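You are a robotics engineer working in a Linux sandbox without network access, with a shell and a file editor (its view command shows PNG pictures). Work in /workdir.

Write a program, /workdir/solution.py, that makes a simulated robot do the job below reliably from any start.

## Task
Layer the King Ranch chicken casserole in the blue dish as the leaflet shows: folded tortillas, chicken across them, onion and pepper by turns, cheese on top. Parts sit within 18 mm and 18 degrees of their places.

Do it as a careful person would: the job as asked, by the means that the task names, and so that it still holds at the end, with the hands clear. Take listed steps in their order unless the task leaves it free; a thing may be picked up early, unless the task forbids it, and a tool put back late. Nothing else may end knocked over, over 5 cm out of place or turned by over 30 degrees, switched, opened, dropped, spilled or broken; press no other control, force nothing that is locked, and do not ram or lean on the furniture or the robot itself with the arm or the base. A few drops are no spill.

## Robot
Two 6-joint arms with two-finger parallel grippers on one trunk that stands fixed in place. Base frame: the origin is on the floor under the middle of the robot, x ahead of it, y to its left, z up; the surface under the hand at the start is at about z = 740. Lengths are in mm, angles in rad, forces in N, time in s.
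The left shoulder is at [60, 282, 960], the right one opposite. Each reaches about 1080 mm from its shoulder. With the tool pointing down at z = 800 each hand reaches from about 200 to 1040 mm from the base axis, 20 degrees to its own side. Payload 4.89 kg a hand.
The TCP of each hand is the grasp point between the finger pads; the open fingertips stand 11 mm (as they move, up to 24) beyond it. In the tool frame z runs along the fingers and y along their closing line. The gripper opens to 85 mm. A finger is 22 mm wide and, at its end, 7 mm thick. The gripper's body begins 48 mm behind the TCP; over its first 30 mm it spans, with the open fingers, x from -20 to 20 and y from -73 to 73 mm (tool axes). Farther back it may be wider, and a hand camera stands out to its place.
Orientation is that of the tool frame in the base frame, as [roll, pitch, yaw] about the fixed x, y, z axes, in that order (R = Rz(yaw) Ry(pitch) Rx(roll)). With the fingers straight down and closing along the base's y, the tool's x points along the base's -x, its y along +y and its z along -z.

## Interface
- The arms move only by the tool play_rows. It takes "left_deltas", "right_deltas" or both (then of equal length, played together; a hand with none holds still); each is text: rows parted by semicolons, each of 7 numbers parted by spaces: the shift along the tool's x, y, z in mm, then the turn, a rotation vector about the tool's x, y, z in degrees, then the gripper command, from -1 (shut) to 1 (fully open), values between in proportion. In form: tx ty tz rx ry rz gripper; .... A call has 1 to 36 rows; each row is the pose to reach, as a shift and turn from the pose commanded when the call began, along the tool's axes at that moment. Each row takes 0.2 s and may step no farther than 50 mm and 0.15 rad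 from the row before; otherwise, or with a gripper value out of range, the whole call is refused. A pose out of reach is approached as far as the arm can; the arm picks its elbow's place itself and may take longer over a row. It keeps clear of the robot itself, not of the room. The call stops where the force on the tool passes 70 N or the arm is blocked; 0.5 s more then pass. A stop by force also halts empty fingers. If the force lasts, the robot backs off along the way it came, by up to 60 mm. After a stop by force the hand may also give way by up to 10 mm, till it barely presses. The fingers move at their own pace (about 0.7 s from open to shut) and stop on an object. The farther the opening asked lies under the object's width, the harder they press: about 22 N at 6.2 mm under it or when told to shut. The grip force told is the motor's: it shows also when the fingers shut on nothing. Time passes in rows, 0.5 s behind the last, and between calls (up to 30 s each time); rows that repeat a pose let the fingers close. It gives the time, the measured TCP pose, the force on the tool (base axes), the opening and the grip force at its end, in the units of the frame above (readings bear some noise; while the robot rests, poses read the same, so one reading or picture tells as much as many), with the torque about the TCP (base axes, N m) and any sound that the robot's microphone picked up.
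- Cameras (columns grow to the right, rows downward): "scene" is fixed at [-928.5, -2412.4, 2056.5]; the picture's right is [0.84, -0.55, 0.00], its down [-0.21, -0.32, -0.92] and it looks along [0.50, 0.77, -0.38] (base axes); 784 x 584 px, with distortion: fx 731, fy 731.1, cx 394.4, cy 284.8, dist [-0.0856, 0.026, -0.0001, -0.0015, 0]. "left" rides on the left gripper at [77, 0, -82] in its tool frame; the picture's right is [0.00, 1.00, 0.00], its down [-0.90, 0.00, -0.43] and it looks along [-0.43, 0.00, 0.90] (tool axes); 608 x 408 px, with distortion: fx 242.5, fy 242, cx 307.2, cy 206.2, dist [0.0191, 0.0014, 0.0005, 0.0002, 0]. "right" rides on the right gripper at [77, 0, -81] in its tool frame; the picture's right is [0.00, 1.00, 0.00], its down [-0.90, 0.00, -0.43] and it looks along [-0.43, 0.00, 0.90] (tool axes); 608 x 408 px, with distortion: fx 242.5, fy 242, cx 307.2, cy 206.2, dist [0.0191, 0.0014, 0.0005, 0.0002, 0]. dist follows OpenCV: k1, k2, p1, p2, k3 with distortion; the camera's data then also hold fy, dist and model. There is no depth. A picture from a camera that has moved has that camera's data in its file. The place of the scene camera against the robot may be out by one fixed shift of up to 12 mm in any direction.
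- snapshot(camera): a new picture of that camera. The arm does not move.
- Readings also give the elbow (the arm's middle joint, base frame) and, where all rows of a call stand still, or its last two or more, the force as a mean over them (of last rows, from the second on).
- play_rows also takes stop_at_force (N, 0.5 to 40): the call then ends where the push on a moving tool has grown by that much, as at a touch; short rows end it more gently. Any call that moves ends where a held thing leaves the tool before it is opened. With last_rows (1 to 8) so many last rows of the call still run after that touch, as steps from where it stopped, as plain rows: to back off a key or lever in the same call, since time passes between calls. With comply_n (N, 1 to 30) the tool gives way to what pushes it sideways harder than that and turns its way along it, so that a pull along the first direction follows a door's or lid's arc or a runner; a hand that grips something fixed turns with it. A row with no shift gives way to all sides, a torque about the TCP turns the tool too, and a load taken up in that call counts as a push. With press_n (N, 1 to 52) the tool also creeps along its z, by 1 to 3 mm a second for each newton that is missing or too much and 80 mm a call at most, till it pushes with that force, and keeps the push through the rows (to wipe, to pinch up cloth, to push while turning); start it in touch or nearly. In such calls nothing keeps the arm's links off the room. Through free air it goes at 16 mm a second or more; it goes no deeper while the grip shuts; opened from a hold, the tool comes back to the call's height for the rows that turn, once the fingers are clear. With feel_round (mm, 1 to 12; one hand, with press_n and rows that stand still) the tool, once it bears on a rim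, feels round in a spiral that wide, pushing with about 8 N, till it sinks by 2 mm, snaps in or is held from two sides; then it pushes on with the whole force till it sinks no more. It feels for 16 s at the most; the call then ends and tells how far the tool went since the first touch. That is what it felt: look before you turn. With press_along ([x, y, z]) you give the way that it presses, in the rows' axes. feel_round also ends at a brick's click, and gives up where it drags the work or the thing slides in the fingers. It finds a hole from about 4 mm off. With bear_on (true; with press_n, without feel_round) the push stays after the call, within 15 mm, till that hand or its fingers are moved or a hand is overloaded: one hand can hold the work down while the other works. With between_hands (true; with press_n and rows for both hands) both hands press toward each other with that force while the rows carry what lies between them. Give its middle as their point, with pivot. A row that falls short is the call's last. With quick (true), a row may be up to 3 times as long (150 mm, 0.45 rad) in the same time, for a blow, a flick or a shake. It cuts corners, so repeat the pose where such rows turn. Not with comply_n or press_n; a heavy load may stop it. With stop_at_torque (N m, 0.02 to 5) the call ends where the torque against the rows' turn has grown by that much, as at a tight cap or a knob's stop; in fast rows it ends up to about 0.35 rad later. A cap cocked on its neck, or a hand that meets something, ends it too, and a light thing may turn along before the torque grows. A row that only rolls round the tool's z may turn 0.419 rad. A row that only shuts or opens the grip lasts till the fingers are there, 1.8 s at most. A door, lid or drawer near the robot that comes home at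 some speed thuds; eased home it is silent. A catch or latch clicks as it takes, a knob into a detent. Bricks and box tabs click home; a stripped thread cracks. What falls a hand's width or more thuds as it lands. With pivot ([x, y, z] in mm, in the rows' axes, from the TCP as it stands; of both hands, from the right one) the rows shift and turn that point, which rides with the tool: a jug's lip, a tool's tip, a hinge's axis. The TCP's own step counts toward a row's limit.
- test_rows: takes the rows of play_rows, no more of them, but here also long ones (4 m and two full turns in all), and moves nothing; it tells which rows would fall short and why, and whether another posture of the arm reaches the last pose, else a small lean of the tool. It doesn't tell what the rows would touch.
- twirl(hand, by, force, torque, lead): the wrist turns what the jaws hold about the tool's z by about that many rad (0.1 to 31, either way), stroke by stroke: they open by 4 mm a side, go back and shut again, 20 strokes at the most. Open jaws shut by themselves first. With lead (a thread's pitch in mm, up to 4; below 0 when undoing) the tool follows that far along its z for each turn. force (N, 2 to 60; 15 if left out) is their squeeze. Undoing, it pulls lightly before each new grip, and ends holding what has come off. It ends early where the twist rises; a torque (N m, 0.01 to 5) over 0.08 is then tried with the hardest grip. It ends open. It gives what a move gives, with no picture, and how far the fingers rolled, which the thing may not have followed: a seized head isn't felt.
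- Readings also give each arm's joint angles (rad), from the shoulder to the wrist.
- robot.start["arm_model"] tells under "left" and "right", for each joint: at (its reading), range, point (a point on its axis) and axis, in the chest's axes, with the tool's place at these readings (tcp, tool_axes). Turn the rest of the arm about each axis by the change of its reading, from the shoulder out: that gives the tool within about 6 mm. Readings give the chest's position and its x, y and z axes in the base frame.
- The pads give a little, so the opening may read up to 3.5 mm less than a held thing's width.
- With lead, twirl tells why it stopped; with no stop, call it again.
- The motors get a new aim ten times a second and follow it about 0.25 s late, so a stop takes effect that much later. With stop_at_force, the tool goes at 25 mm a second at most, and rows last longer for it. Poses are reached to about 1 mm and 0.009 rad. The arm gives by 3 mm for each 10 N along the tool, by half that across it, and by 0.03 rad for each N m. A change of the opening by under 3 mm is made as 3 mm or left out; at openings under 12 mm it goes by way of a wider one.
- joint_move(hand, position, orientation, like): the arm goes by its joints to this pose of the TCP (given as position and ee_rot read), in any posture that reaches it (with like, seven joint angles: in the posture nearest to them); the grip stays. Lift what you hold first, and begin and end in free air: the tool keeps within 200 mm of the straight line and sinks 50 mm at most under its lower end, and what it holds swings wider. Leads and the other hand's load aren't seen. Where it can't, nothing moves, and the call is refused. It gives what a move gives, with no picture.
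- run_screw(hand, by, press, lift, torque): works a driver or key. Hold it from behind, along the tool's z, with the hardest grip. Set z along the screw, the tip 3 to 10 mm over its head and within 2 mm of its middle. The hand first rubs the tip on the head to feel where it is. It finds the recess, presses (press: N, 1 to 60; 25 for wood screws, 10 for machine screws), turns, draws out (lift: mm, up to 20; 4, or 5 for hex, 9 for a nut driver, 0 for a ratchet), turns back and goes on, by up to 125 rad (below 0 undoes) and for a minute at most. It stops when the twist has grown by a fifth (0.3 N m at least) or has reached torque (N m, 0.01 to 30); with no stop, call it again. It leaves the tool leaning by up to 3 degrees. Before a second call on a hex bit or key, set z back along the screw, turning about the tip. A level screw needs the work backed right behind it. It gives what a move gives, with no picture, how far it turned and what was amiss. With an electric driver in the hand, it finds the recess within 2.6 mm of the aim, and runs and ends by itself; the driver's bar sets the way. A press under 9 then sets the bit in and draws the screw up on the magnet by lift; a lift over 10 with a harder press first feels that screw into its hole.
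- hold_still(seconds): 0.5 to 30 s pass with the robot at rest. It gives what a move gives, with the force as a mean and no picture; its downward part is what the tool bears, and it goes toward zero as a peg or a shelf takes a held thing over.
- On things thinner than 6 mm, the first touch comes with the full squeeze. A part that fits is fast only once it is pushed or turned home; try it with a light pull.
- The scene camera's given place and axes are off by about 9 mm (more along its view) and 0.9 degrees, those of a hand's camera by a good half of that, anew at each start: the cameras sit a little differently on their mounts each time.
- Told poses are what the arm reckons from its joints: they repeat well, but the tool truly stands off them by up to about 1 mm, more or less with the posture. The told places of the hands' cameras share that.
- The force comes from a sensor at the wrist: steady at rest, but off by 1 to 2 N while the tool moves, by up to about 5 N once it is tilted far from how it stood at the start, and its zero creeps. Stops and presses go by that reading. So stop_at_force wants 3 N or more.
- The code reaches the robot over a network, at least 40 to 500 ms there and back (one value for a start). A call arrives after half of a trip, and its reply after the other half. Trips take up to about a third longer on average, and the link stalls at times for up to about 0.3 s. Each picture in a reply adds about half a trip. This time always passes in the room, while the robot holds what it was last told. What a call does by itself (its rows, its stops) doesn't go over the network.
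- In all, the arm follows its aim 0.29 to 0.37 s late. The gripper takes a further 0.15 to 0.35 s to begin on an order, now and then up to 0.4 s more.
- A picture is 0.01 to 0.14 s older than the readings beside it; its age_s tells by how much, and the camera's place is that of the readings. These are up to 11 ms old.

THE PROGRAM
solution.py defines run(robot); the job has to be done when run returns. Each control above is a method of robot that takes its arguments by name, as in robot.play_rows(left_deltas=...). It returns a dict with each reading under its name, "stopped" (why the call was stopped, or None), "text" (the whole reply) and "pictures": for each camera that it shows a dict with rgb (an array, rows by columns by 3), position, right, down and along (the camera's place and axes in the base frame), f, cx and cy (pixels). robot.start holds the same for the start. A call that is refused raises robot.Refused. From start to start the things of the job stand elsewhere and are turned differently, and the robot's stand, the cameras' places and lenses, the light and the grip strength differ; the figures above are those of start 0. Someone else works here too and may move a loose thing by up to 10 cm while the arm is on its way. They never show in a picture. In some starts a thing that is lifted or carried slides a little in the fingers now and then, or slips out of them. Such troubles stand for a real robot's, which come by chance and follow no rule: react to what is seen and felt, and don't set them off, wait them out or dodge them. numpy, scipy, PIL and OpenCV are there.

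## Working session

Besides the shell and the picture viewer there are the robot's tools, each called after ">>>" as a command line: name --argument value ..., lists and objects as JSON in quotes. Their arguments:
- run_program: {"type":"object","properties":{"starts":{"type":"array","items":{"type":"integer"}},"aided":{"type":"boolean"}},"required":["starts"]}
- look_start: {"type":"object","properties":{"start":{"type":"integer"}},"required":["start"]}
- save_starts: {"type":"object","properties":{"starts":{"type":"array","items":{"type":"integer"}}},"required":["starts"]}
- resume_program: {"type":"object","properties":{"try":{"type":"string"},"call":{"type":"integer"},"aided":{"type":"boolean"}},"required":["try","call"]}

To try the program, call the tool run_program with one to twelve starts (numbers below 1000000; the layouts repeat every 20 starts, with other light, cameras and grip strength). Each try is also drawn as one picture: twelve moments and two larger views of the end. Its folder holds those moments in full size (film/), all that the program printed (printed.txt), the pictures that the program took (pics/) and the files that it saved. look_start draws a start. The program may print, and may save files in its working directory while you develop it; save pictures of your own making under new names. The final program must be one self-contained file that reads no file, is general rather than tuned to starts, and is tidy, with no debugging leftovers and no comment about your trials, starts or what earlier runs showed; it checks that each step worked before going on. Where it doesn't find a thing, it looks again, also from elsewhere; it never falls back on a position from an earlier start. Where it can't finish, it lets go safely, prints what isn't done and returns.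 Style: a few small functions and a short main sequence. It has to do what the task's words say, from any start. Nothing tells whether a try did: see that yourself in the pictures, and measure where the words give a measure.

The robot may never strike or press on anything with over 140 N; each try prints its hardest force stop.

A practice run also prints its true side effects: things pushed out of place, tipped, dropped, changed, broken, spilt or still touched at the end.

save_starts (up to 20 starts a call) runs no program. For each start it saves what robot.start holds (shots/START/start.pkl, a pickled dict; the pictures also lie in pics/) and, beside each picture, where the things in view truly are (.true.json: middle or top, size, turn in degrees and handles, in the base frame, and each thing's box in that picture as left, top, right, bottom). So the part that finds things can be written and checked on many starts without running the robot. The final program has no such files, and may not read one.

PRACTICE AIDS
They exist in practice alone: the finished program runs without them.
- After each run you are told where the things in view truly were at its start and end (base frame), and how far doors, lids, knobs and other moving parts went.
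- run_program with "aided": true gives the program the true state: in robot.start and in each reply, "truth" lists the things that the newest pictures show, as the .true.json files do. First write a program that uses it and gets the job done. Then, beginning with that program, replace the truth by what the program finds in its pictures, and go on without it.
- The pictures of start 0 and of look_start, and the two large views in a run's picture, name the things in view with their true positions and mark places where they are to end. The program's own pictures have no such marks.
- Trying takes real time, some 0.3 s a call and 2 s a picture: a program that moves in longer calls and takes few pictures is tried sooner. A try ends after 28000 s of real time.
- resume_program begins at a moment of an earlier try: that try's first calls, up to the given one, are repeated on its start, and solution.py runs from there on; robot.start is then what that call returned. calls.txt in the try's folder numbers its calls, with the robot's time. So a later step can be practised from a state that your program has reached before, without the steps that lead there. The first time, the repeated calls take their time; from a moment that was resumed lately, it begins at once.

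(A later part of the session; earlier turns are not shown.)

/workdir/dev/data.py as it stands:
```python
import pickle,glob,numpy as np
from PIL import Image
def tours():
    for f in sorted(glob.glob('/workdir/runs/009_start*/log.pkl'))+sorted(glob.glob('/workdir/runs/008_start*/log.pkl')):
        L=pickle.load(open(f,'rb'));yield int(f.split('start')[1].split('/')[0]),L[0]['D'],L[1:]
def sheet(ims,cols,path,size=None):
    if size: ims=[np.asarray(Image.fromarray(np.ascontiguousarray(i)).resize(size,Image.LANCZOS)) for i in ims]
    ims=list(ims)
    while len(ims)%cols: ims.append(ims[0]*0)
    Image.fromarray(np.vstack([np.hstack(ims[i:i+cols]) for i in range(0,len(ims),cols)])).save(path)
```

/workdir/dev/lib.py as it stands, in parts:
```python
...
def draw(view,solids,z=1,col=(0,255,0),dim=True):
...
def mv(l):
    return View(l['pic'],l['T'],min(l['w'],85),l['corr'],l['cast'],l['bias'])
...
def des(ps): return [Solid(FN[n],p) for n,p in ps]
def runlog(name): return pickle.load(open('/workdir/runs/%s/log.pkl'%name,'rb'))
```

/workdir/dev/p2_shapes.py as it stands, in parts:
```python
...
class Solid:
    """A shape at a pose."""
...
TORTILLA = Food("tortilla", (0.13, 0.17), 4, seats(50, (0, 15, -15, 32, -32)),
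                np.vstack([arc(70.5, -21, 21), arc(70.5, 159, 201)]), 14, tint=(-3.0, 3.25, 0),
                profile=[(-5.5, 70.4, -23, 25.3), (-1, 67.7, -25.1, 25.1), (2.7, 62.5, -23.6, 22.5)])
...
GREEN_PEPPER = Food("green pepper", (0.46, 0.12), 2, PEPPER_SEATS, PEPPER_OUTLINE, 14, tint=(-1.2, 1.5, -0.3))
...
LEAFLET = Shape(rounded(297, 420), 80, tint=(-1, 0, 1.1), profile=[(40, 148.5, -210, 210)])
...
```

>>> run_program --starts '[1,3,4,5,8,9,10,11,12,13,14,16]' --aided true

```text
start 1: the program ran to its end; ended at 834 s after 379 calls; force stops 0; side effects: none; picture: runs/011_start1/film.png
truly, at the start (base frame, mm): folded tortilla middle [565.0, 345.0, 761.0], turned -90.0 degrees; folded tortilla middle [565.0, 425.0, 761.0], turned -90.0 degrees; folded tortilla middle [735.0, 345.0, 761.0], turned -90.0 degrees; folded tortilla middle [735.0, 425.0, 761.0], turned -90.0 degrees; chicken piece middle [438.0, -43.0, 749.0], turned 90.0 degrees; chicken piece middle [610.0, -136.0, 763.0], turned -90.0 degrees; chicken piece middle [690.0, -136.0, 763.0], turned -90.0 degrees; chicken piece middle [770.0, -136.0, 763.0], turned -90.0 degrees; half onion slice middle [515.0, -284.0, 761.0], turned 34.0 degrees; half onion slice middle [620.0, -303.0, 756.0], turned 89.0 degrees; half onion slice middle [793.0, -279.0, 761.0], turned 88.0 degrees; green pepper strip middle [478.0, 491.0, 761.0], turned 88.0 degrees; red pepper strip middle [727.0, 547.0, 752.0], turned 4.0 degrees; cheese slice middle [768.0, 242.0, 759.0], turned 173.0 degrees; cheese slice middle [756.0, 127.0, 759.0], turned -11.0 degrees; cheese slice middle [757.0, 39.0, 759.0], turned 87.0 degrees
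truly, at the end (base frame, mm): folded tortilla middle [580.0, 89.0, 769.0], turned -90.0 degrees; folded tortilla middle [581.0, 215.0, 769.0], turned -90.0 degrees; folded tortilla middle [581.0, 29.0, 769.0], turned -91.0 degrees; folded tortilla middle [581.0, 152.0, 769.0], turned -90.0 degrees; chicken piece middle [547.0, 58.0, 785.0], turned 90.0 degrees; chicken piece middle [615.0, 58.0, 785.0], turned -90.0 degrees; chicken piece middle [546.0, 181.0, 785.0], turned -90.0 degrees; chicken piece middle [616.0, 182.0, 785.0], turned -90.0 degrees; half onion slice middle [581.0, 29.0, 801.0], turned -90.0 degrees; half onion slice middle [581.0, 120.0, 801.0], turned -89.0 degrees; half onion slice middle [581.0, 210.0, 801.0], turned -90.0 degrees; green pepper strip middle [579.0, 169.0, 801.0], turned -91.0 degrees; red pepper strip middle [579.0, 69.0, 801.0], turned -90.0 degrees; cheese slice middle [579.0, 119.0, 813.0], turned 90.0 degrees; cheese slice middle [581.0, 31.0, 813.0], turned -90.0 degrees; cheese slice middle [581.0, 207.0, 813.0], turned 91.0 degrees

start 3: the program ran to its end; ended at 806 s after 378 calls; force stops 0; side effects: none; picture: runs/011_start3/film.png
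truly, at the start (base frame, mm): folded tortilla middle [615.0, 195.0, 761.0], turned -90.0 degrees; folded tortilla middle [615.0, 275.0, 761.0], turned -90.0 degrees; folded tortilla middle [785.0, 195.0, 761.0], turned -90.0 degrees; folded tortilla middle [861.0, 280.0, 761.0], turned 75.0 degrees; chicken piece middle [533.0, -294.0, 763.0], turned 160.0 degrees; chicken piece middle [660.0, -286.0, 763.0], turned -90.0 degrees; chicken piece middle [740.0, -286.0, 763.0], turned -90.0 degrees; chicken piece middle [859.0, -279.0, 763.0], turned -96.0 degrees; half onion slice middle [558.0, -409.0, 761.0], turned -91.0 degrees; half onion slice middle [694.0, -411.0, 761.0], turned 31.0 degrees; half onion slice middle [839.0, -438.0, 761.0], turned -161.0 degrees; green pepper strip middle [615.0, 345.0, 761.0], turned -90.0 degrees; red pepper strip middle [683.0, 396.0, 747.0], turned -96.0 degrees; cheese slice middle [844.0, 87.0, 759.0], turned -41.0 degrees; cheese slice middle [867.0, -48.0, 759.0], turned -88.0 degrees; cheese slice middle [827.0, -159.0, 759.0], turned 151.0 degrees
truly, at the end (base frame, mm): folded tortilla middle [630.0, -60.0, 769.0], turned -89.0 degrees; folded tortilla middle [631.0, 64.0, 769.0], turned -90.0 degrees; folded tortilla middle [630.0, 4.0, 769.0], turned -90.0 degrees; folded tortilla middle [629.0, -122.0, 769.0], turned -90.0 degrees; chicken piece middle [596.0, -92.0, 785.0], turned 90.0 degrees; chicken piece middle [662.0, -92.0, 785.0], turned -89.0 degrees; chicken piece middle [595.0, 31.0, 785.0], turned -90.0 degrees; chicken piece middle [664.0, 32.0, 785.0], turned -90.0 degrees; half onion slice middle [630.0, -29.0, 801.0], turned -90.0 degrees; half onion slice middle [630.0, -121.0, 801.0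], turned -90.0 degrees; half onion slice middle [630.0, 60.0, 801.0], turned -90.0 degrees; green pepper strip middle [630.0, 18.0, 801.0], turned -91.0 degrees; red pepper strip middle [630.0, -76.0, 801.0], turned -90.0 degrees; cheese slice middle [630.0, -31.0, 813.0], turned -90.0 degrees; cheese slice middle [630.0, -118.0, 813.0], turned -90.0 degrees; cheese slice middle [629.0, 57.0, 813.0], turned 90.0 degrees

start 4: the program ran to its end; ended at 865 s after 402 calls; force stops 0; side effects: none; picture: runs/011_start4/film.png
truly, at the start (base frame, mm): folded tortilla middle [675.0, 310.0, 761.0], turned 92.0 degrees; folded tortilla middle [665.0, 375.0, 761.0], turned -90.0 degrees; folded tortilla middle [835.0, 295.0, 761.0], turned -90.0 degrees; folded tortilla middle [835.0, 375.0, 761.0], turned -90.0 degrees; chicken piece middle [585.0, -153.0, 763.0], turned 158.0 degrees; chicken piece middle [710.0, -186.0, 763.0], turned -90.0 degrees; chicken piece middle [790.0, -186.0, 763.0], turned -90.0 degrees; chicken piece middle [883.0, -176.0, 763.0], turned -109.0 degrees; half onion slice middle [560.0, -342.0, 759.0], turned -68.0 degrees; half onion slice middle [806.0, -334.0, 761.0], turned 162.0 degrees; half onion slice middle [926.0, -292.0, 761.0], turned -71.0 degrees; green pepper strip middle [649.0, 474.0, 761.0], turned -58.0 degrees; red pepper strip middle [842.0, 496.0, 747.0], turned -106.0 degrees; cheese slice middle [865.0, 205.0, 759.0], turned -127.0 degrees; cheese slice middle [837.0, 63.0, 759.0], turned -126.0 degrees; cheese slice middle [845.0, -55.0, 759.0], turned -10.0 degrees
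truly, at the end (base frame, mm): folded tortilla middle [679.0, 38.0, 769.0], turned -90.0 degrees; folded tortilla middle [680.0, 102.0, 769.0], turned -90.0 degrees; folded tortilla middle [681.0, 164.0, 769.0], turned -90.0 degrees; folded tortilla middle [681.0, -23.0, 769.0], turned -91.0 degrees; chicken piece middle [716.0, 132.0, 785.0], turned 90.0 degrees; chicken piece middle [646.0, 132.0, 785.0], turned -90.0 degrees; chicken piece middle [716.0, 8.0, 785.0], turned -91.0 degrees; chicken piece middle [646.0, 8.0, 785.0], turned -90.0 degrees; half onion slice middle [681.0, 69.0, 801.0], turned -90.0 degrees; half onion slice middle [681.0, -20.0, 801.0], turned -90.0 degrees; half onion slice middle [681.0, 160.0, 801.0], turned -90.0 degrees; green pepper strip middle [680.0, 118.0, 801.0], turned -89.0 degrees; red pepper strip middle [680.0, 24.0, 801.0], turned -87.0 degrees; cheese slice middle [680.0, -18.0, 813.0], turned -90.0 degrees; cheese slice middle [679.0, 70.0, 813.0], turned -90.0 degrees; cheese slice middle [681.0, 159.0, 813.0], turned -90.0 degrees

start 5: the program ran to its end; ended at 938 s after 400 calls; force stops 0; side effects: none; picture: runs/011_start5/film.png
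truly, at the start (base frame, mm): folded tortilla middle [565.0, 245.0, 761.0], turned -90.0 degrees; folded tortilla middle [565.0, 325.0, 761.0], turned -90.0 degrees; folded tortilla middle [735.0, 245.0, 761.0], turned -90.0 degrees; folded tortilla middle [840.0, 366.0, 757.0], turned -179.0 degrees; chicken piece middle [530.0, -236.0, 763.0], turned -90.0 degrees; chicken piece middle [607.0, -261.0, 763.0], turned -94.0 degrees; chicken piece middle [690.0, -236.0, 763.0], turned -90.0 degrees; chicken piece middle [770.0, -236.0, 763.0], turned -90.0 degrees; half onion slice middle [450.0, -204.0, 754.0], turned 5.0 degrees; half onion slice middle [654.0, -408.0, 756.0], turned -144.0 degrees; half onion slice middle [791.0, -359.0, 761.0], turned 141.0 degrees; green pepper strip middle [509.0, 414.0, 761.0], turned 169.0 degrees; red pepper strip middle [753.0, 340.0, 761.0], turned -40.0 degrees; cheese slice middle [781.0, 150.0, 759.0], turned -4.0 degrees; cheese slice middle [714.0, 33.0, 759.0], turned 96.0 degrees; cheese slice middle [790.0, -47.0, 759.0], turned -73.0 degrees
truly, at the end (base frame, mm): folded tortilla middle [581.0, 52.0, 769.0], turned -90.0 degrees; folded tortilla middle [581.0, 113.0, 769.0], turned -90.0 degrees; folded tortilla middle [581.0, -72.0, 769.0], turned -90.0 degrees; folded tortilla middle [579.0, -11.0, 769.0], turned -90.0 degrees; chicken piece middle [613.0, -42.0, 785.0], turned -92.0 degrees; chicken piece middle [545.0, 82.0, 785.0], turned -90.0 degrees; chicken piece middle [544.0, -42.0, 785.0], turned -90.0 degrees; chicken piece middle [614.0, 81.0, 785.0], turned -90.0 degrees; half onion slice middle [450.0, -204.0, 754.0], turned 5.0 degrees; half onion slice middle [654.0, -408.0, 756.0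], turned -144.0 degrees; half onion slice middle [578.0, 111.0, 801.0], turned -90.0 degrees; green pepper strip middle [523.0, 411.0, 758.0], turned 81.0 degrees; red pepper strip middle [753.0, 340.0, 761.0], turned -40.0 degrees; cheese slice middle [781.0, 150.0, 759.0], turned -4.0 degrees; cheese slice middle [714.0, 33.0, 759.0], turned 96.0 degrees; cheese slice middle [790.0, -47.0, 759.0], turned -73.0 degrees

start 8: the program ran to its end; ended at 743 s after 362 calls; force stops 0; side effects: none; picture: runs/011_start8/film.png
truly, at the start (base frame, mm): folded tortilla middle [500.0, 299.0, 761.0], turned 84.0 degrees; folded tortilla middle [565.0, 375.0, 761.0], turned -90.0 degrees; folded tortilla middle [735.0, 295.0, 761.0], turned -90.0 degrees; folded tortilla middle [735.0, 375.0, 761.0], turned -90.0 degrees; chicken piece middle [502.0, -203.0, 763.0], turned 158.0 degrees; chicken piece middle [610.0, -186.0, 763.0], turned -90.0 degrees; chicken piece middle [690.0, -186.0, 763.0], turned -90.0 degrees; chicken piece middle [806.0, -221.0, 763.0], turned 25.0 degrees; half onion slice middle [505.0, -334.0, 761.0], turned -72.0 degrees; half onion slice middle [649.0, -324.0, 761.0], turned 174.0 degrees; half onion slice middle [840.0, -340.0, 756.0], turned 173.0 degrees; green pepper strip middle [496.0, 489.0, 758.0], turned -139.0 degrees; red pepper strip middle [764.0, 467.0, 761.0], turned -96.0 degrees; cheese slice middle [785.0, 178.0, 759.0], turned -90.0 degrees; cheese slice middle [785.0, 70.0, 759.0], turned -90.0 degrees; cheese slice middle [717.0, -23.0, 759.0], turned -99.0 degrees
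truly, at the end (base frame, mm): folded tortilla middle [579.0, 39.0, 769.0], turned -90.0 degrees; folded tortilla middle [580.0, 163.0, 769.0], turned -90.0 degrees; folded tortilla middle [580.0, -21.0, 769.0], turned -90.0 degrees; folded tortilla middle [580.0, 103.0, 769.0], turned -90.0 degrees; chicken piece middle [544.0, 6.0, 785.0], turned 90.0 degrees; chicken piece middle [612.0, 8.0, 785.0], turned -90.0 degrees; chicken piece middle [545.0, 132.0, 785.0], turned -90.0 degrees; chicken piece middle [613.0, 133.0, 785.0], turned 90.0 degrees; half onion slice middle [580.0, -21.0, 801.0], turned -90.0 degrees; half onion slice middle [577.0, 159.0, 801.0], turned -90.0 degrees; half onion slice middle [578.0, 66.0, 801.0], turned -90.0 degrees; green pepper strip middle [579.0, 119.0, 801.0], turned -90.0 degrees; red pepper strip middle [579.0, 20.0, 801.0], turned -89.0 degrees; cheese slice middle [581.0, -19.0, 813.0], turned -91.0 degrees; cheese slice middle [579.0, 158.0, 813.0], turned -90.0 degrees; cheese slice middle [580.0, 71.0, 813.0], turned -90.0 degrees

start 9: the program ran to its end; ended at 728 s after 275 calls; force stops 0; side effects: none; picture: runs/011_start9/film.png
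truly, at the start (base frame, mm): folded tortilla middle [615.0, 195.0, 761.0], turned -90.0 degrees; folded tortilla middle [615.0, 275.0, 761.0], turned -90.0 degrees; folded tortilla middle [818.0, 186.0, 761.0], turned -92.0 degrees; folded tortilla middle [897.0, 321.0, 755.0], turned 0.0 degrees; chicken piece middle [563.0, -257.0, 763.0], turned 160.0 degrees; chicken piece middle [660.0, -286.0, 763.0], turned -90.0 degrees; chicken piece middle [740.0, -286.0, 763.0], turned -90.0 degrees; chicken piece middle [858.0, -279.0, 763.0], turned 111.0 degrees; half onion slice middle [595.0, -447.0, 759.0], turned 29.0 degrees; half onion slice middle [700.0, -426.0, 761.0], turned -21.0 degrees; half onion slice middle [892.0, -431.0, 756.0], turned -18.0 degrees; green pepper strip middle [551.0, 404.0, 752.0], turned -159.0 degrees; red pepper strip middle [778.0, 392.0, 758.0], turned -167.0 degrees; cheese slice middle [771.0, -32.0, 759.0], turned -85.0 degrees; cheese slice middle [769.0, -153.0, 759.0], turned -87.0 degrees; cheese slice middle [835.0, -138.0, 759.0], turned -90.0 degrees
truly, at the end (base frame, mm): folded tortilla middle [631.0, 1.0, 769.0], turned -90.0 degrees; folded tortilla middle [630.0, -131.0, 769.0], turned -90.0 degrees; folded tortilla middle [631.0, 63.0, 769.0], turned -90.0 degrees; folded tortilla middle [897.0, 321.0, 755.0], turned 0.0 degrees; chicken piece middle [563.0, -257.0, 763.0], turned 160.0 degrees; chicken piece middle [660.0, -286.0, 763.0], turned -90.0 degrees; chicken piece middle [740.0, -286.0, 763.0], turned -90.0 degrees; chicken piece middle [858.0, -279.0, 763.0], turned 111.0 degrees; half onion slice middle [595.0, -447.0, 759.0], turned 29.0 degrees; half onion slice middle [700.0, -426.0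, 761.0], turned -21.0 degrees; half onion slice middle [892.0, -431.0, 756.0], turned -18.0 degrees; green pepper strip middle [551.0, 404.0, 752.0], turned -159.0 degrees; red pepper strip middle [778.0, 392.0, 758.0], turned -167.0 degrees; cheese slice middle [771.0, -32.0, 759.0], turned -85.0 degrees; cheese slice middle [769.0, -153.0, 759.0], turned -87.0 degrees; cheese slice middle [835.0, -138.0, 759.0], turned -90.0 degrees

start 10: the program ran to its end; ended at 807 s after 361 calls; force stops 0; side effects: none; picture: runs/011_start10/film.png
truly, at the start (base frame, mm): folded tortilla middle [565.0, 245.0, 761.0], turned -90.0 degrees; folded tortilla middle [565.0, 325.0, 761.0], turned -90.0 degrees; folded tortilla middle [735.0, 245.0, 761.0], turned -90.0 degrees; folded tortilla middle [819.0, 395.0, 761.0], turned 36.0 degrees; chicken piece middle [530.0, -236.0, 763.0], turned -90.0 degrees; chicken piece middle [610.0, -236.0, 763.0], turned -90.0 degrees; chicken piece middle [708.0, -238.0, 763.0], turned -92.0 degrees; chicken piece middle [827.0, -241.0, 763.0], turned 1.0 degrees; half onion slice middle [563.0, -390.0, 761.0], turned 20.0 degrees; half onion slice middle [659.0, -402.0, 757.0], turned -22.0 degrees; half onion slice middle [816.0, -405.0, 757.0], turned -10.0 degrees; green pepper strip middle [535.0, 405.0, 761.0], turned 44.0 degrees; red pepper strip middle [674.0, 409.0, 761.0], turned -142.0 degrees; cheese slice middle [727.0, 121.0, 759.0], turned 0.0 degrees; cheese slice middle [785.0, 20.0, 759.0], turned -90.0 degrees; cheese slice middle [803.0, -177.0, 759.0], turned 6.0 degrees
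truly, at the end (base frame, mm): folded tortilla middle [581.0, -10.0, 769.0], turned -90.0 degrees; folded tortilla middle [581.0, 54.0, 769.0], turned -90.0 degrees; folded tortilla middle [580.0, -72.0, 769.0], turned -91.0 degrees; folded tortilla middle [578.0, 115.0, 769.0], turned -90.0 degrees; chicken piece middle [613.0, -42.0, 785.0], turned -91.0 degrees; chicken piece middle [545.0, 82.0, 785.0], turned -90.0 degrees; chicken piece middle [612.0, 82.0, 785.0], turned -90.0 degrees; chicken piece middle [545.0, -41.0, 785.0], turned 90.0 degrees; half onion slice middle [579.0, -71.0, 801.0], turned -90.0 degrees; half onion slice middle [579.0, 21.0, 801.0], turned -90.0 degrees; half onion slice middle [580.0, 110.0, 801.0], turned -90.0 degrees; green pepper strip middle [579.0, 70.0, 801.0], turned -91.0 degrees; red pepper strip middle [582.0, -29.0, 801.0], turned -90.0 degrees; cheese slice middle [580.0, 109.0, 813.0], turned 90.0 degrees; cheese slice middle [581.0, -68.0, 813.0], turned -90.0 degrees; cheese slice middle [579.0, 22.0, 813.0], turned 91.0 degrees

start 11: the program ran to its end; ended at 823 s after 361 calls; force stops 0; side effects: none; picture: runs/011_start11/film.png
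truly, at the start (base frame, mm): folded tortilla middle [565.0, 245.0, 761.0], turned -90.0 degrees; folded tortilla middle [519.0, 408.0, 761.0], turned -11.0 degrees; folded tortilla middle [735.0, 245.0, 761.0], turned -90.0 degrees; folded tortilla middle [735.0, 325.0, 761.0], turned -90.0 degrees; chicken piece middle [435.0, -73.0, 749.0], turned 84.0 degrees; chicken piece middle [610.0, -236.0, 763.0], turned -90.0 degrees; chicken piece middle [690.0, -236.0, 763.0], turned -90.0 degrees; chicken piece middle [770.0, -236.0, 763.0], turned -90.0 degrees; half onion slice middle [439.0, -251.0, 754.0], turned 113.0 degrees; half onion slice middle [646.0, -382.0, 761.0], turned -29.0 degrees; half onion slice middle [730.0, -363.0, 761.0], turned 3.0 degrees; green pepper strip middle [436.0, 178.0, 747.0], turned 176.0 degrees; red pepper strip middle [775.0, 440.0, 759.0], turned -175.0 degrees; cheese slice middle [743.0, 156.0, 759.0], turned -118.0 degrees; cheese slice middle [761.0, 46.0, 759.0], turned -108.0 degrees; cheese slice middle [775.0, -106.0, 759.0], turned 90.0 degrees
truly, at the end (base frame, mm): folded tortilla middle [580.0, -11.0, 769.0], turned -90.0 degrees; folded tortilla middle [580.0, 113.0, 769.0], turned -90.0 degrees; folded tortilla middle [581.0, 53.0, 769.0], turned -90.0 degrees; folded tortilla middle [580.0, -71.0, 769.0], turned -90.0 degrees; chicken piece middle [545.0, -42.0, 785.0], turned 90.0 degrees; chicken piece middle [614.0, -42.0, 785.0], turned -88.0 degrees; chicken piece middle [545.0, 82.0, 785.0], turned -90.0 degrees; chicken piece middle [614.0, 81.0, 785.0], turned -91.0 degrees; half onion slice middle [579.0, 21.0, 801.0], turned -91.0 degrees; half onion slice middle [579.0, 110.0, 801.0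], turned -90.0 degrees; half onion slice middle [579.0, -70.0, 801.0], turned -91.0 degrees; green pepper strip middle [582.0, 69.0, 801.0], turned -89.0 degrees; red pepper strip middle [581.0, -26.0, 801.0], turned -90.0 degrees; cheese slice middle [580.0, 20.0, 813.0], turned -90.0 degrees; cheese slice middle [579.0, -68.0, 813.0], turned -90.0 degrees; cheese slice middle [580.0, 107.0, 813.0], turned 90.0 degrees

start 12: the program ran to its end; ended at 850 s after 362 calls; force stops 0; side effects: none; picture: runs/011_start12/film.png
truly, at the start (base frame, mm): folded tortilla middle [615.0, 195.0, 761.0], turned -90.0 degrees; folded tortilla middle [615.0, 275.0, 761.0], turned -90.0 degrees; folded tortilla middle [785.0, 195.0, 761.0], turned -90.0 degrees; folded tortilla middle [865.0, 341.0, 761.0], turned 15.0 degrees; chicken piece middle [541.0, -292.0, 763.0], turned -150.0 degrees; chicken piece middle [660.0, -286.0, 763.0], turned -90.0 degrees; chicken piece middle [740.0, -286.0, 763.0], turned -90.0 degrees; chicken piece middle [842.0, -287.0, 763.0], turned -46.0 degrees; half onion slice middle [565.0, -433.0, 761.0], turned 156.0 degrees; half onion slice middle [739.0, -454.0, 757.0], turned -11.0 degrees; half onion slice middle [834.0, -449.0, 759.0], turned 47.0 degrees; green pepper strip middle [590.0, 374.0, 761.0], turned -67.0 degrees; red pepper strip middle [727.0, 392.0, 757.0], turned -117.0 degrees; cheese slice middle [835.0, 78.0, 759.0], turned -90.0 degrees; cheese slice middle [843.0, -5.0, 759.0], turned -10.0 degrees; cheese slice middle [859.0, -95.0, 759.0], turned -8.0 degrees
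truly, at the end (base frame, mm): folded tortilla middle [631.0, -61.0, 769.0], turned -90.0 degrees; folded tortilla middle [630.0, 4.0, 769.0], turned -90.0 degrees; folded tortilla middle [630.0, 63.0, 769.0], turned -90.0 degrees; folded tortilla middle [627.0, -119.0, 769.0], turned -90.0 degrees; chicken piece middle [597.0, 31.0, 785.0], turned -90.0 degrees; chicken piece middle [665.0, 32.0, 785.0], turned -90.0 degrees; chicken piece middle [666.0, -92.0, 785.0], turned -90.0 degrees; chicken piece middle [596.0, -92.0, 785.0], turned -90.0 degrees; half onion slice middle [632.0, 60.0, 801.0], turned -90.0 degrees; half onion slice middle [631.0, -30.0, 801.0], turned -90.0 degrees; half onion slice middle [632.0, -120.0, 801.0], turned -90.0 degrees; green pepper strip middle [631.0, 18.0, 801.0], turned -90.0 degrees; red pepper strip middle [630.0, -81.0, 801.0], turned -87.0 degrees; cheese slice middle [629.0, -31.0, 813.0], turned -90.0 degrees; cheese slice middle [631.0, -117.0, 813.0], turned -90.0 degrees; cheese slice middle [631.0, 59.0, 813.0], turned -90.0 degrees

start 13: the program ran to its end; ended at 1211 s after 509 calls; force stops 0; side effects: none; picture: runs/011_start13/film.png
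truly, at the start (base frame, mm): folded tortilla middle [615.0, 245.0, 761.0], turned -90.0 degrees; folded tortilla middle [615.0, 325.0, 761.0], turned -90.0 degrees; folded tortilla middle [785.0, 245.0, 761.0], turned -90.0 degrees; folded tortilla middle [896.0, 371.0, 755.0], turned 0.0 degrees; chicken piece middle [533.0, -207.0, 763.0], turned -13.0 degrees; chicken piece middle [660.0, -236.0, 763.0], turned -90.0 degrees; chicken piece middle [740.0, -236.0, 763.0], turned -90.0 degrees; chicken piece middle [856.0, -237.0, 763.0], turned 176.0 degrees; half onion slice middle [543.0, -398.0, 758.0], turned -121.0 degrees; half onion slice middle [689.0, -399.0, 758.0], turned -157.0 degrees; half onion slice middle [840.0, -327.0, 761.0], turned -40.0 degrees; green pepper strip middle [640.0, 452.0, 752.0], turned 169.0 degrees; red pepper strip middle [745.0, 405.0, 761.0], turned -104.0 degrees; cheese slice middle [804.0, 159.0, 759.0], turned 137.0 degrees; cheese slice middle [792.0, 33.0, 759.0], turned -84.0 degrees; cheese slice middle [823.0, -151.0, 759.0], turned 79.0 degrees
truly, at the end (base frame, mm): folded tortilla middle [630.0, -11.0, 769.0], turned -90.0 degrees; folded tortilla middle [631.0, 110.0, 769.0], turned -90.0 degrees; folded tortilla middle [630.0, -73.0, 769.0], turned -90.0 degrees; folded tortilla middle [631.0, 54.0, 769.0], turned -91.0 degrees; chicken piece middle [664.0, 81.0, 785.0], turned -90.0 degrees; chicken piece middle [595.0, 82.0, 785.0], turned -90.0 degrees; chicken piece middle [664.0, -43.0, 785.0], turned -90.0 degrees; chicken piece middle [595.0, -41.0, 785.0], turned -90.0 degrees; half onion slice middle [630.0, 21.0, 801.0], turned -90.0 degrees; half onion slice middle [629.0, -70.0, 801.0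], turned -90.0 degrees; half onion slice middle [630.0, 110.0, 801.0], turned -90.0 degrees; green pepper strip middle [630.0, 69.0, 801.0], turned -90.0 degrees; red pepper strip middle [630.0, -32.0, 801.0], turned -91.0 degrees; cheese slice middle [630.0, -68.0, 813.0], turned 90.0 degrees; cheese slice middle [630.0, 20.0, 813.0], turned -90.0 degrees; cheese slice middle [630.0, 108.0, 813.0], turned 90.0 degrees

start 14: the program ran to its end; ended at 795 s after 363 calls; force stops 0; side effects: none; picture: runs/011_start14/film.png
truly, at the start (base frame, mm): folded tortilla middle [565.0, 295.0, 761.0], turned -90.0 degrees; folded tortilla middle [520.0, 463.0, 761.0], turned -115.0 degrees; folded tortilla middle [735.0, 295.0, 761.0], turned -90.0 degrees; folded tortilla middle [735.0, 375.0, 761.0], turned -90.0 degrees; chicken piece middle [438.0, -274.0, 749.0], turned -89.0 degrees; chicken piece middle [610.0, -186.0, 763.0], turned -90.0 degrees; chicken piece middle [690.0, -186.0, 763.0], turned -90.0 degrees; chicken piece middle [770.0, -186.0, 763.0], turned -90.0 degrees; half onion slice middle [432.0, -156.0, 753.0], turned 140.0 degrees; half onion slice middle [665.0, -331.0, 761.0], turned -153.0 degrees; half onion slice middle [796.0, -316.0, 761.0], turned 59.0 degrees; green pepper strip middle [458.0, 290.0, 747.0], turned 179.0 degrees; red pepper strip middle [697.0, 489.0, 758.0], turned -131.0 degrees; cheese slice middle [803.0, 198.0, 759.0], turned 131.0 degrees; cheese slice middle [785.0, 70.0, 759.0], turned -90.0 degrees; cheese slice middle [763.0, -67.0, 759.0], turned -168.0 degrees
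truly, at the end (base frame, mm): folded tortilla middle [580.0, 39.0, 769.0], turned -89.0 degrees; folded tortilla middle [580.0, 161.0, 769.0], turned -90.0 degrees; folded tortilla middle [580.0, -23.0, 769.0], turned -90.0 degrees; folded tortilla middle [581.0, 103.0, 769.0], turned -90.0 degrees; chicken piece middle [545.0, 8.0, 785.0], turned -90.0 degrees; chicken piece middle [612.0, 8.0, 785.0], turned -89.0 degrees; chicken piece middle [546.0, 132.0, 785.0], turned -90.0 degrees; chicken piece middle [614.0, 132.0, 785.0], turned -90.0 degrees; half onion slice middle [578.0, 73.0, 801.0], turned -90.0 degrees; half onion slice middle [580.0, -20.0, 801.0], turned -90.0 degrees; half onion slice middle [579.0, 160.0, 801.0], turned -90.0 degrees; green pepper strip middle [581.0, 119.0, 801.0], turned -89.0 degrees; red pepper strip middle [582.0, 20.0, 801.0], turned -87.0 degrees; cheese slice middle [580.0, 71.0, 813.0], turned 90.0 degrees; cheese slice middle [580.0, -18.0, 813.0], turned -90.0 degrees; cheese slice middle [579.0, 160.0, 813.0], turned -89.0 degrees

start 16: the program ran to its end; ended at 760 s after 361 calls; force stops 0; side effects: none; picture: runs/011_start16/film.png
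truly, at the start (base frame, mm): folded tortilla middle [577.0, 249.0, 761.0], turned -90.0 degrees; folded tortilla middle [565.0, 325.0, 761.0], turned -90.0 degrees; folded tortilla middle [735.0, 245.0, 761.0], turned -90.0 degrees; folded tortilla middle [780.0, 412.0, 761.0], turned 41.0 degrees; chicken piece middle [455.0, -362.0, 760.0], turned 1.0 degrees; chicken piece middle [610.0, -236.0, 763.0], turned -90.0 degrees; chicken piece middle [690.0, -236.0, 763.0], turned -90.0 degrees; chicken piece middle [770.0, -236.0, 763.0], turned -90.0 degrees; half onion slice middle [448.0, -214.0, 756.0], turned 21.0 degrees; half onion slice middle [610.0, -387.0, 761.0], turned -140.0 degrees; half onion slice middle [771.0, -378.0, 761.0], turned -62.0 degrees; green pepper strip middle [565.0, 395.0, 761.0], turned -90.0 degrees; red pepper strip middle [673.0, 412.0, 761.0], turned -4.0 degrees; cheese slice middle [785.0, 128.0, 759.0], turned -90.0 degrees; cheese slice middle [727.0, 24.0, 759.0], turned 4.0 degrees; cheese slice middle [755.0, -82.0, 759.0], turned -79.0 degrees
truly, at the end (base frame, mm): folded tortilla middle [580.0, -12.0, 769.0], turned -90.0 degrees; folded tortilla middle [580.0, 112.0, 769.0], turned -90.0 degrees; folded tortilla middle [580.0, -73.0, 769.0], turned -90.0 degrees; folded tortilla middle [581.0, 52.0, 769.0], turned -90.0 degrees; chicken piece middle [544.0, -40.0, 785.0], turned 91.0 degrees; chicken piece middle [612.0, -41.0, 785.0], turned -91.0 degrees; chicken piece middle [545.0, 82.0, 785.0], turned -89.0 degrees; chicken piece middle [614.0, 82.0, 785.0], turned -91.0 degrees; half onion slice middle [579.0, 22.0, 801.0], turned -90.0 degrees; half onion slice middle [580.0, -69.0, 801.0], turned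 -90.0 degrees; half onion slice middle [580.0, 110.0, 801.0], turned -90.0 degrees; green pepper strip middle [580.0, 67.0, 801.0], turned -90.0 degrees; red pepper strip middle [581.0, -32.0, 801.0], turned -90.0 degrees; cheese slice middle [579.0, 20.0, 813.0], turned -90.0 degrees; cheese slice middle [579.0, -66.0, 813.0], turned 91.0 degrees; cheese slice middle [579.0, 108.0, 813.0], turned -90.0 degrees
```

```bash
cd /workdir/runs; for s in 1 3 4 5 8 9 10 11 12 13 14 16; do echo "== $s"; grep -E "SLID|STOP|TRAVEL|False|GONE|SEARCH|REGRASP|None|short|RESULT|END|Trace|not fin" 011_start$s/log.txt | cut -c1-170 | awk '!seen[$0]++' | head -14; done
```

```text
== 1
   STOP 187 put stopped in row 12 (right hand): the force on the tool changed by as much as was asked; the commanded pose now lies on the row's line, as far along as the 
   ease short 3.9
  plan red pepper@[ -0. -49. 801.] y-0 t0 -> left cost 4.6 open 28 tilt 3 held [38.9 -0.  29.9] REGRASP cpu 0
RESULT worst 8 []
END t=834 cpu=92
== 3
  pick False last 0.45 3.5
#107 t=252 examine GONE tortilla@[-15.2 224.8 760.3] y0 t0 None None
RESULT worst 8 []
END t=806 cpu=92
== 4
  pick False last 0.81 0.8
   STOP 96 put stopped in row 5 (left hand): the held thing left the tool; the commanded pose is now the measured one [674.0, 301.5, 873.2] [-0.8, 0.4, -0.8] 45.2 0.1
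   TRAVEL failed left [681.  101.2 871.7] [675.3 301.9 873.2] (array([ 567. , -181.3,  155.5]), np.float64(-17.736476931377005), np.float64(161.94265140816987))
  put None
   STOP 231 put stopped in row 8 (right hand): the held thing left the tool; the commanded pose is now the measured one [841.9, -137.8, 868.2] [0.8, 0.0, -0.1] 40.0 0.2
   TRAVEL failed right [680.7 160.4 867.4] [ 841.9 -137.8  868.2] (array([613.6, 414.4, 149.8]), np.float64(34.0325043869921), np.float64(34.079681610072186))
RESULT worst 9 []
END t=865 cpu=105
== 5
  plan tortilla@[ -0.1 -32.  769. ] y-0 t0 -> None cpu 0
  SEARCH [3, 5, 3, 1, 1, 3]
  SEARCH [4, 4, 3, 1, 1, 3]
   STOP 187 put stopped in row 5 (right hand): the held thing left the tool; the commanded pose is now the measured one [659.9, -172.1, 867.6] [0.6, -0.5, 0.1] 41.3 0.1
   TRAVEL failed right [545.8  83.2 868.4] [ 659.9 -172.1  867.6] (array([497.6, 336.3, 156.5]), np.float64(34.05433603812033), np.float64(-56.19843041103464))
  put None
   STOP 282 put stopped in row 6 (left hand): the held thing left the tool; the commanded pose is now the measured one [513.1, 354.5, 869.4] [0.1, 0.9, 0.3] 3.1 0.0
   TRAVEL failed left [578.1  62.1 869.2] [512.  355.7 869.4] (array([ 475.9, -195.5,  151.1]), np.float64(-22.329954333593243), np.float64(-22.305477576585464))
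  plan green pepper@[  0.1  49.  801. ] y-0 t0 -> left cost 2.2 open 28 tilt 11 held [28.3  0.  22. ] REGRASP cpu 0
  pick False last 0.90 5.9
  pick False last 0.91 5.8
  plan green pepper@[  0.1  49.  801. ] y-0 t0 -> left cost 2.2 open 28 tilt 12 held [28.3  0.  22. ] REGRASP cpu 0
  pick False last 0.91 6.7
  pick False last 0.91 7.2
== 8
RESULT worst 8 []
END t=743 cpu=83
== 9
  plan tortilla@[  0.  32. 769.] y-0 t0 -> None cpu 2
  plan tortilla@[ -0. -32. 769.] y-0 t0 -> None cpu 2
  SEARCH [3, 5, 3, 1, 1, 3]
  plan tortilla@[ -0. -32. 769.] y-0 t0 -> None cpu 0
  SEARCH [4, 4, 3, 1, 1, 3]
  SEARCH [4, 4, 3, 1, 0, 3]
  SEARCH [3, 5, 3, 1, 0, 3]
  plan tortilla@[ -0. -32. 769.] y-0 t0 -> None cpu 1
The casserole is not finished: no tortilla could be brought to its place.
RESULT worst 501 ['tortilla 63 0 0', 'chicken 307 70 0', 'chicken 292 70 0', 'chicken 195 70 0', 'chicken 170 70 0', 'onion 501 69 0', 'green pepper 396 -69 90', 'onion 3
END t=728 cpu=175
== 10
RESULT worst 9 []
END t=807 cpu=90
== 11
   STOP 42 pick stopped in row 2 (left hand): the held thing left the tool; the commanded pose is now the measured one [520.2, 409.5, 776.6] [-0.2, 0.0, 0.2] 46.8 2.6
   inhand err [-2.4  2.1 -3. ] yaw -4 tilt 5 5 SLID
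RESULT worst 8 []
END t=823 cpu=104
== 12
RESULT worst 8 []
END t=850 cpu=85
== 13
   STOP 103 pick stopped in row 3 (left hand): the held thing left the tool; the commanded pose is now the measured one [614.3, 247.1, 803.8] [0.2, -0.2, -0.3] 46.5 0.2
  pick False last 0.85 0.6
  plan green pepper@[  0.1  49.  801. ] y-0 t0 -> left cost 0.9 open 28 tilt 1 held [38.9 -0.  23.9] REGRASP cpu 0
  plan green pepper@[  0.1  49.  801. ] y-0 t0 -> left cost 0.3 open 28 tilt 1 held [38.9 -0.  23.9] REGRASP cpu 0
   ease short 1.6
  plan green pepper@[  0.1  49.  801. ] y-0 t0 -> left cost 0.3 open 28 tilt 0 held [-38.9   0.   23.9] REGRASP cpu 0
  plan green pepper@[  0.1  49.  801. ] y-0 t0 -> left cost 0.3 open 28 tilt 0 held [38.9 -0.  23.9] REGRASP cpu 0
  plan green pepper@[  0.1  49.  801. ] y-0 t0 -> left cost 0.4 open 28 tilt 3 held [-38.9   0.   23.9] REGRASP cpu 0
  plan green pepper@[  0.1  49.  801. ] y-0 t0 -> left cost 0.4 open 28 tilt 2 held [-38.9   0.   23.9] REGRASP cpu 0
  plan green pepper@[  0.1  49.  801. ] y-0 t0 -> left cost 0.3 open 28 tilt 1 held [-38.9   0.   23.9] REGRASP cpu 0
RESULT worst 9 []
END t=1211 cpu=112
== 14
   STOP 187 put stopped in row 12 (right hand): the force on the tool changed by as much as was asked; the commanded pose now lies on the row's line, as far along as the 
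   ease short 3.2
RESULT worst 8 []
END t=795 cpu=90
== 16
RESULT worst 9 []
END t=760 cpu=85
```

```bash
cd /workdir/runs; cat 011_start*/log.txt | grep -E "grip" | awk '{k=$2; f=$5+0; if(f>0.8){n[k]++; s[k]+=f; if(!(k in mn)||f<mn[k])mn[k]=f; if(f>mx[k])mx[k]=f}} END{for(k in n) print k,n[k],s[k]/n[k],mn[k],mx[k]}'; grep -v truth 011_start9/log.txt | sed -n 14,40p | cut -c1-170
```

```text
40.8 32 6.55625 4 11
41.5 45 7.09778 5.1 10.9
7.0 21 13.181 6.2 23.4
47.5 29 6.83103 4.8 9.8
73.5 1 5.3 5.3 5.3
12.0 9 5.17778 3.8 5.9
46.0 49 6.43469 2.6 10.1
   grip 55.0 -> 54.8 0.2N
  put tortilla@[ -0.1 -91.  769. ] y-0 t0
#77 t=203 examine tortilla@[267.4 351.5 753.2] y90 t20 0.95 err [ 1.5  0.7 -1.8] tilt 22
  plan tortilla@[  0.  32. 769.] y-0 t0 -> None cpu 2
#83 t=218 examine tortilla@[-15.4 224.5 760.8] y0 t1 0.93 err [ 0.6 -0.3 -0.2] tilt 0
  plan tortilla@[  0.  32. 769.] y-0 t0 -> left cost 10.9 open 59 tilt 6 held [-0.   0.  20.6]  cpu 1
   grip 46.0 -> 48.4 6.5N
  pick True last 0.84 0.8
   inhand err [ 0.4 -0.3 -0.1] yaw 0 tilt 6 0 
   grip 55.0 -> 54.8 0.1N
  put tortilla@[  0.  32. 769.] y-0 t0
  plan tortilla@[ -0. -32. 769.] y-0 t0 -> None cpu 2
  SEARCH [3, 5, 3, 1, 1, 3]
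  plan tortilla@[ -0. -32. 769.] y-0 t0 -> None cpu 0
  SEARCH [4, 4, 3, 1, 1, 3]
#145 t=373 examine tortilla@[267.6 351.5 753.3] y90 t19 0.94 err [ 1.6  0.7 -1.7] tilt 22
  plan tortilla@[ -0. -32. 769.] y-0 t0 -> None cpu 2
  plan tortilla@[ -0. -32. 769.] y-0 t0 -> None cpu 2
  SEARCH [4, 4, 3, 1, 0, 3]
#169 t=443 examine tortilla@[267.7 351.5 753.2] y90 t19 0.95 err [ 1.7  0.7 -1.8] tilt 22
  plan tortilla@[ -0. -32. 769.] y-0 t0 -> None cpu 2
  plan tortilla@[ -0. -32. 769.] y-0 t0 -> None cpu 2
  SEARCH [3, 5, 3, 1, 0, 3]
  plan tortilla@[ -0. -32. 769.] y-0 t0 -> None cpu 0
  SEARCH [4, 4, 3, 1, 1, 3]
  plan tortilla@[ -0. -32. 769.] y-0 t0 -> None cpu 2
  SEARCH [3, 5, 3, 1, 1, 3]
```

```bash
cd /workdir/runs; grep -v truth 011_start5/log.txt | grep -A32 "STOP 282" | cut -c1-130; echo; grep -v truth 011_start13/log.txt | grep -B1 -A7 "green pepper@.*REGRASP" | grep -v grip | cut -c1-130 | head -50; grep -v truth 011_start1/log.txt | grep -B1 -A12 REGRASP | cut -c1-130;  grep -h "grip 7.0" 011_start*/log.txt | tr -d '\n'
```

```text
   STOP 282 put stopped in row 6 (left hand): the held thing left the tool; the commanded pose is now the measured one [513.1, 354
   TRAVEL failed left [578.1  62.1 869.2] [512.  355.7 869.4] (array([ 475.9, -195.5,  151.1]), np.float64(-22.329954333593243), n
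  put None
#289 t=677 examine green pepper@[-57.8 389.8 757.5] y-100 t89 0.88 err [-2.5 -0.1 -0.5] tilt 90
  plan green pepper@[  0.1  49.  801. ] y-0 t0 -> left cost 2.2 open 28 tilt 11 held [28.3  0.  22. ] REGRASP cpu 0
  pick False last 0.90 5.9
#297 t=695 examine green pepper@[-57.3 390.  757.6] y-100 t89 0.85 err [-2.   0.2 -0.4] tilt 90
  plan green pepper@[  0.1  49.  801. ] y-0 t0 -> left cost 2.2 open 28 tilt 11 held [28.3  0.  22. ] REGRASP cpu 0
  pick False last 0.91 5.8
#305 t=713 examine green pepper@[-57.3 389.9 758. ] y-100 t89 0.85 err [-2.   0.1 -0. ] tilt 90
  plan green pepper@[  0.1  49.  801. ] y-0 t0 -> left cost 2.2 open 28 tilt 12 held [28.3  0.  22. ] REGRASP cpu 0
  pick False last 0.91 6.7
#313 t=731 examine green pepper@[-57.2 390.1 758. ] y-100 t88 0.85 err [-1.9  0.2 -0. ] tilt 90
  plan green pepper@[  0.1  49.  801. ] y-0 t0 -> left cost 2.2 open 28 tilt 12 held [28.3  0.  22. ] REGRASP cpu 0
  pick False last 0.91 7.2
#321 t=750 examine green pepper@[-57.  390.1 757.7] y-100 t89 0.85 err [-1.7  0.2 -0.3] tilt 90
  plan green pepper@[  0.1  49.  801. ] y-0 t0 -> left cost 2.2 open 28 tilt 12 held [28.3  0.  22. ] REGRASP cpu 0
  pick False last 0.90 5.7
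#329 t=767 examine green pepper@[-57.3 390.1 757.1] y81 t89 0.86 err [-2.   0.2 -0.9] tilt 90
  plan green pepper@[  0.1  49.  801. ] y-0 t0 -> left cost 2.1 open 28 tilt 11 held [-28.3   0.   22. ] REGRASP cpu 0
  pick False last 0.99 4.2
#337 t=785 examine green pepper@[-57.6 390.1 757.6] y-100 t89 0.86 err [-2.3  0.2 -0.4] tilt 90
  plan green pepper@[  0.1  49.  801. ] y-0 t0 -> left cost 2.2 open 28 tilt 11 held [28.3  0.  22. ] REGRASP cpu 0
  pick False last 0.90 6.2
#345 t=803 examine green pepper@[-56.9 390.  758.2] y-100 t87 0.83 err [-1.6  0.1  0.2] tilt 90
  plan green pepper@[  0.1  49.  801. ] y-0 t0 -> left cost 2.2 open 28 tilt 12 held [28.3  0.  22. ] REGRASP cpu 0
  pick False last 0.91 6.8
#353 t=823 examine green pepper@[-57.2 390.1 757.5] y-100 t89 0.84 err [-1.9  0.2 -0.5] tilt 90
  plan green pepper@[  0.1  49.  801. ] y-0 t0 -> left cost 2.2 open 28 tilt 11 held [28.3  0.  22. ] REGRASP cpu 0
  pick False last 0.91 5.8
#361 t=842 examine green pepper@[-57.3 390.2 757.4] y-100 t89 0.85 err [-2.   0.3 -0.6] tilt 90
  plan green pepper@[  0.1  49.  801. ] y-0 t0 -> left cost 2.2 open 28 tilt 11 held [28.3  0.  22. ] REGRASP cpu 0
  pick False last 0.91 6.0

#232 t=550 examine green pepper@[ 10.4 430.9 750.6] y169 t89 0.97 err [ 0.3 -0.4 -1.4] tilt 90
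  plan green pepper@[  0.1  49.  801. ] y-0 t0 -> left cost 0.9 open 28 tilt 1 held [38.9 -0.  23.9] REGRASP cpu 0
  pick True last 0.99 1.7
   inhand err [-0.6 -1.3 -1.6] yaw 0 tilt 41 40 
  put green pepper@[ 10.5 340.  761. ] y180 t0
#250 t=607 examine green pepper@[  9.8 351.5 764.5] y-1 t90 0.97 err [ 0.7  0.2 -1.5] tilt 90
  plan green pepper@[  0.1  49.  801. ] y-0 t0 -> left cost 0.3 open 28 tilt 1 held [38.9 -0.  23.9] REGRASP cpu 0
  pick True last 0.98 1.0
   inhand err [ 1.5  0.5 -1.6] yaw -2 tilt 139 40 
   ease short 1.6
  put green pepper@[ 10.5 340.  761. ] y180 t0
#268 t=656 examine green pepper@[ 10.3 350.2 764.5] y176 t90 0.98 err [ 0.2 -0.1 -1.5] tilt 90
  plan green pepper@[  0.1  49.  801. ] y-0 t0 -> left cost 0.3 open 28 tilt 0 held [-38.9   0.   23.9] REGRASP cpu 0
  pick True last 1.00 2.0
   inhand err [-0.1  0.  -1.5] yaw 1 tilt 140 40 
  put green pepper@[ 10.5 340.  761. ] y180 t0
#284 t=693 examine green pepper@[  9.9 351.  764.5] y-1 t90 0.99 err [-0.2 -0.3 -1.5] tilt 90
  plan green pepper@[  0.1  49.  801. ] y-0 t0 -> left cost 0.3 open 28 tilt 0 held [38.9 -0.  23.9] REGRASP cpu 0
  pick True last 0.99 1.5
   inhand err [ 1.3 -0.1 -1.5] yaw -1 tilt 40 40 
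  put green pepper@[ 10.5 340.  761. ] y180 t0
#302 t=741 examine green pepper@[ 10.7 351.8 764.6] y178 t90 0.97 err [-0.4 -0.5 -1.4] tilt 90
  plan green pepper@[  0.1  49.  801. ] y-0 t0 -> left cost 0.4 open 28 tilt 3 held [-38.9   0.   23.9] REGRASP cpu 0
  pick True last 1.00 2.0
   inhand err [ 0.1  0.5 -0.6] yaw 0 tilt 40 40 
  put green pepper@[ 10.5 340.  761. ] y180 t0
#318 t=777 examine green pepper@[ 10.  351.7 764.5] y178 t90 0.99 err [-0.   0.4 -1.5] tilt 90
  plan green pepper@[  0.1  49.  801. ] y-0 t0 -> left cost 0.3 open 28 tilt 0 held [-38.9   0.   23.9] REGRASP cpu 0
  pick True last 1.00 2.0
   inhand err [ 0.5  0.6 -1.6] yaw 0 tilt 40 40 
  put green pepper@[ 10.5 340.  761. ] y180 t0
#334 t=813 examine green pepper@[  9.5 351.3 764.5] y180 t90 0.98 err [ 0.4  0.  -1.5] tilt 90
  plan green pepper@[  0.1  49.  801. ] y-0 t0 -> left cost 0.4 open 28 tilt 2 held [-38.9   0.   23.9] REGRASP cpu 0
  pick True last 1.00 1.9
   inhand err [ 0.5  0.5 -1.5] yaw 0 tilt 40 40 
  put green pepper@[ 10.5 340.  761. ] y180 t0
#350 t=849 examine green pepper@[ 10.7 350.8 764.5] y175 t90 0.98 err [ 0.6  0.5 -1.5] tilt 90
  plan green pepper@[  0.1  49.  801. ] y-0 t0 -> left cost 0.3 open 28 tilt 1 held [-38.9   0.   23.9] REGRASP cpu 0
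  pick True last 1.00 2.1
   inhand err [-0.1 -0.1 -1.3] yaw 1 tilt 40 40 
  put green pepper@[ 10.5 340.  761. ] y180 t0
#366 t=886 examine green pepper@[  5.7 328.8 760.4] y169 t0 0.96 err [-0.3 -0.5 -0.6] tilt 0
  plan green pepper@[  0.1  49.  801. ] y-0 t0 -> left cost 0.5 open 23 tilt 0 held [-0.  8. 20.]  cpu 0
#262 t=580 examine red pepper@[147.  427.  750.7] y-176 t88 0.94 err [ 0.6 -0.1 -1.3] tilt 90
  plan red pepper@[ -0. -49. 801.] y-0 t0 -> left cost 4.6 open 28 tilt 3 held [38.9 -0.  29.9] REGRASP cpu 0
   grip 12.0 -> 13.7 5.5N
  pick True last 0.98 2.8
   inhand err [ 1.2  0.2 -0.6] yaw 0 tilt 41 40 
   grip 19.0 -> 19.1 0.1N
  put red pepper@[150.3 339.9 761. ] y180 t0
#278 t=614 examine red pepper@[151.  333.2 759.9] y-170 t0 0.97 err [ 0.6  0.  -1.1] tilt 0
  plan red pepper@[ -0. -49. 801.] y-0 t0 -> left cost 5.3 open 23 tilt 0 held [-0. -8. 20.]  cpu 0
   grip 7.0 -> 9.0 21.9N
  pick True last 0.93 0.7
   inhand err [-1.   0.4 -1.1] yaw -0 tilt 10 10 
   grip 14.0 -> 14.0 0.1N
  put red pepper@[ -0. -49. 801.] y-0 t0
   grip 7.0 -> 9.0 20.7N   grip 7.0 -> 9.0 21.9N   grip 7.0 -> 9.1 17.3N   grip 7.0 -> 9.1 6.2N   grip 7.0 -> 9.2 23.4N   grip 7.0 -> 9.5 21.1N   grip 7.0 -> 9.2 7.1N   grip 7.0 -> 9.7 6.9N   grip 7.0 -> 9.2 16.4N   grip 7.0 -> 9.2 7.0N   grip 7.0 -> 9.5 10.7N   grip 7.0 -> 9.5 7.6N   grip 7.0 -> 9.2 15.1N   grip 7.0 -> 9.2 14.9N   grip 7.0 -> 9.2 10.6N   grip 7.0 -> 9.6 7.6N   grip 7.0 -> 8.8 22.5N   grip 7.0 -> 9.6 19.6N   grip 7.0 -> 9.1 6.4N   grip 7.0 -> 9.1 7.3N   grip 7.0 -> 9.1 6.5N
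```

```bash
cd /workdir/dev; cat > /tmp/d.py <<'E'
import sys;sys.path.insert(0,'/workdir/dev')
from lib import *
ims=[]
L=runlog('011_start9')
for l in [l for l in L if l['tag']=='examine' and 70<l['n']<78][:3]:
    v=mv(l);ims.append(draw(v,[p for p in des(l['parts']) if p.shape is TORTILLA]+[Solid(LEAFLET,l['leaflet'])],dim=False))
L=runlog('011_start5')
ls=[l for l in L if l['n']>290][:4]
for l in (ls[0],ls[1],[l for l in L if l['n']>290 and l['tag']=='pick'][0]):
    v=mv(l);ims.append(draw(v,[p for p in des(l['parts']) if p.shape is GREEN_PEPPER],dim=False))
L=runlog('011_start13')
ls=[l for l in L if l['tag']=='put' and l['load'][0]=='green pepper']
for l in ls[:3]:
    v=mv(l);ims.append(draw(v,[Solid(GREEN_PEPPER,l['T']@l['load'][1])],dim=False))
sheet(ims,3,'/tmp/a.png')
E
python /tmp/d.py
```

```text
(no output)
```

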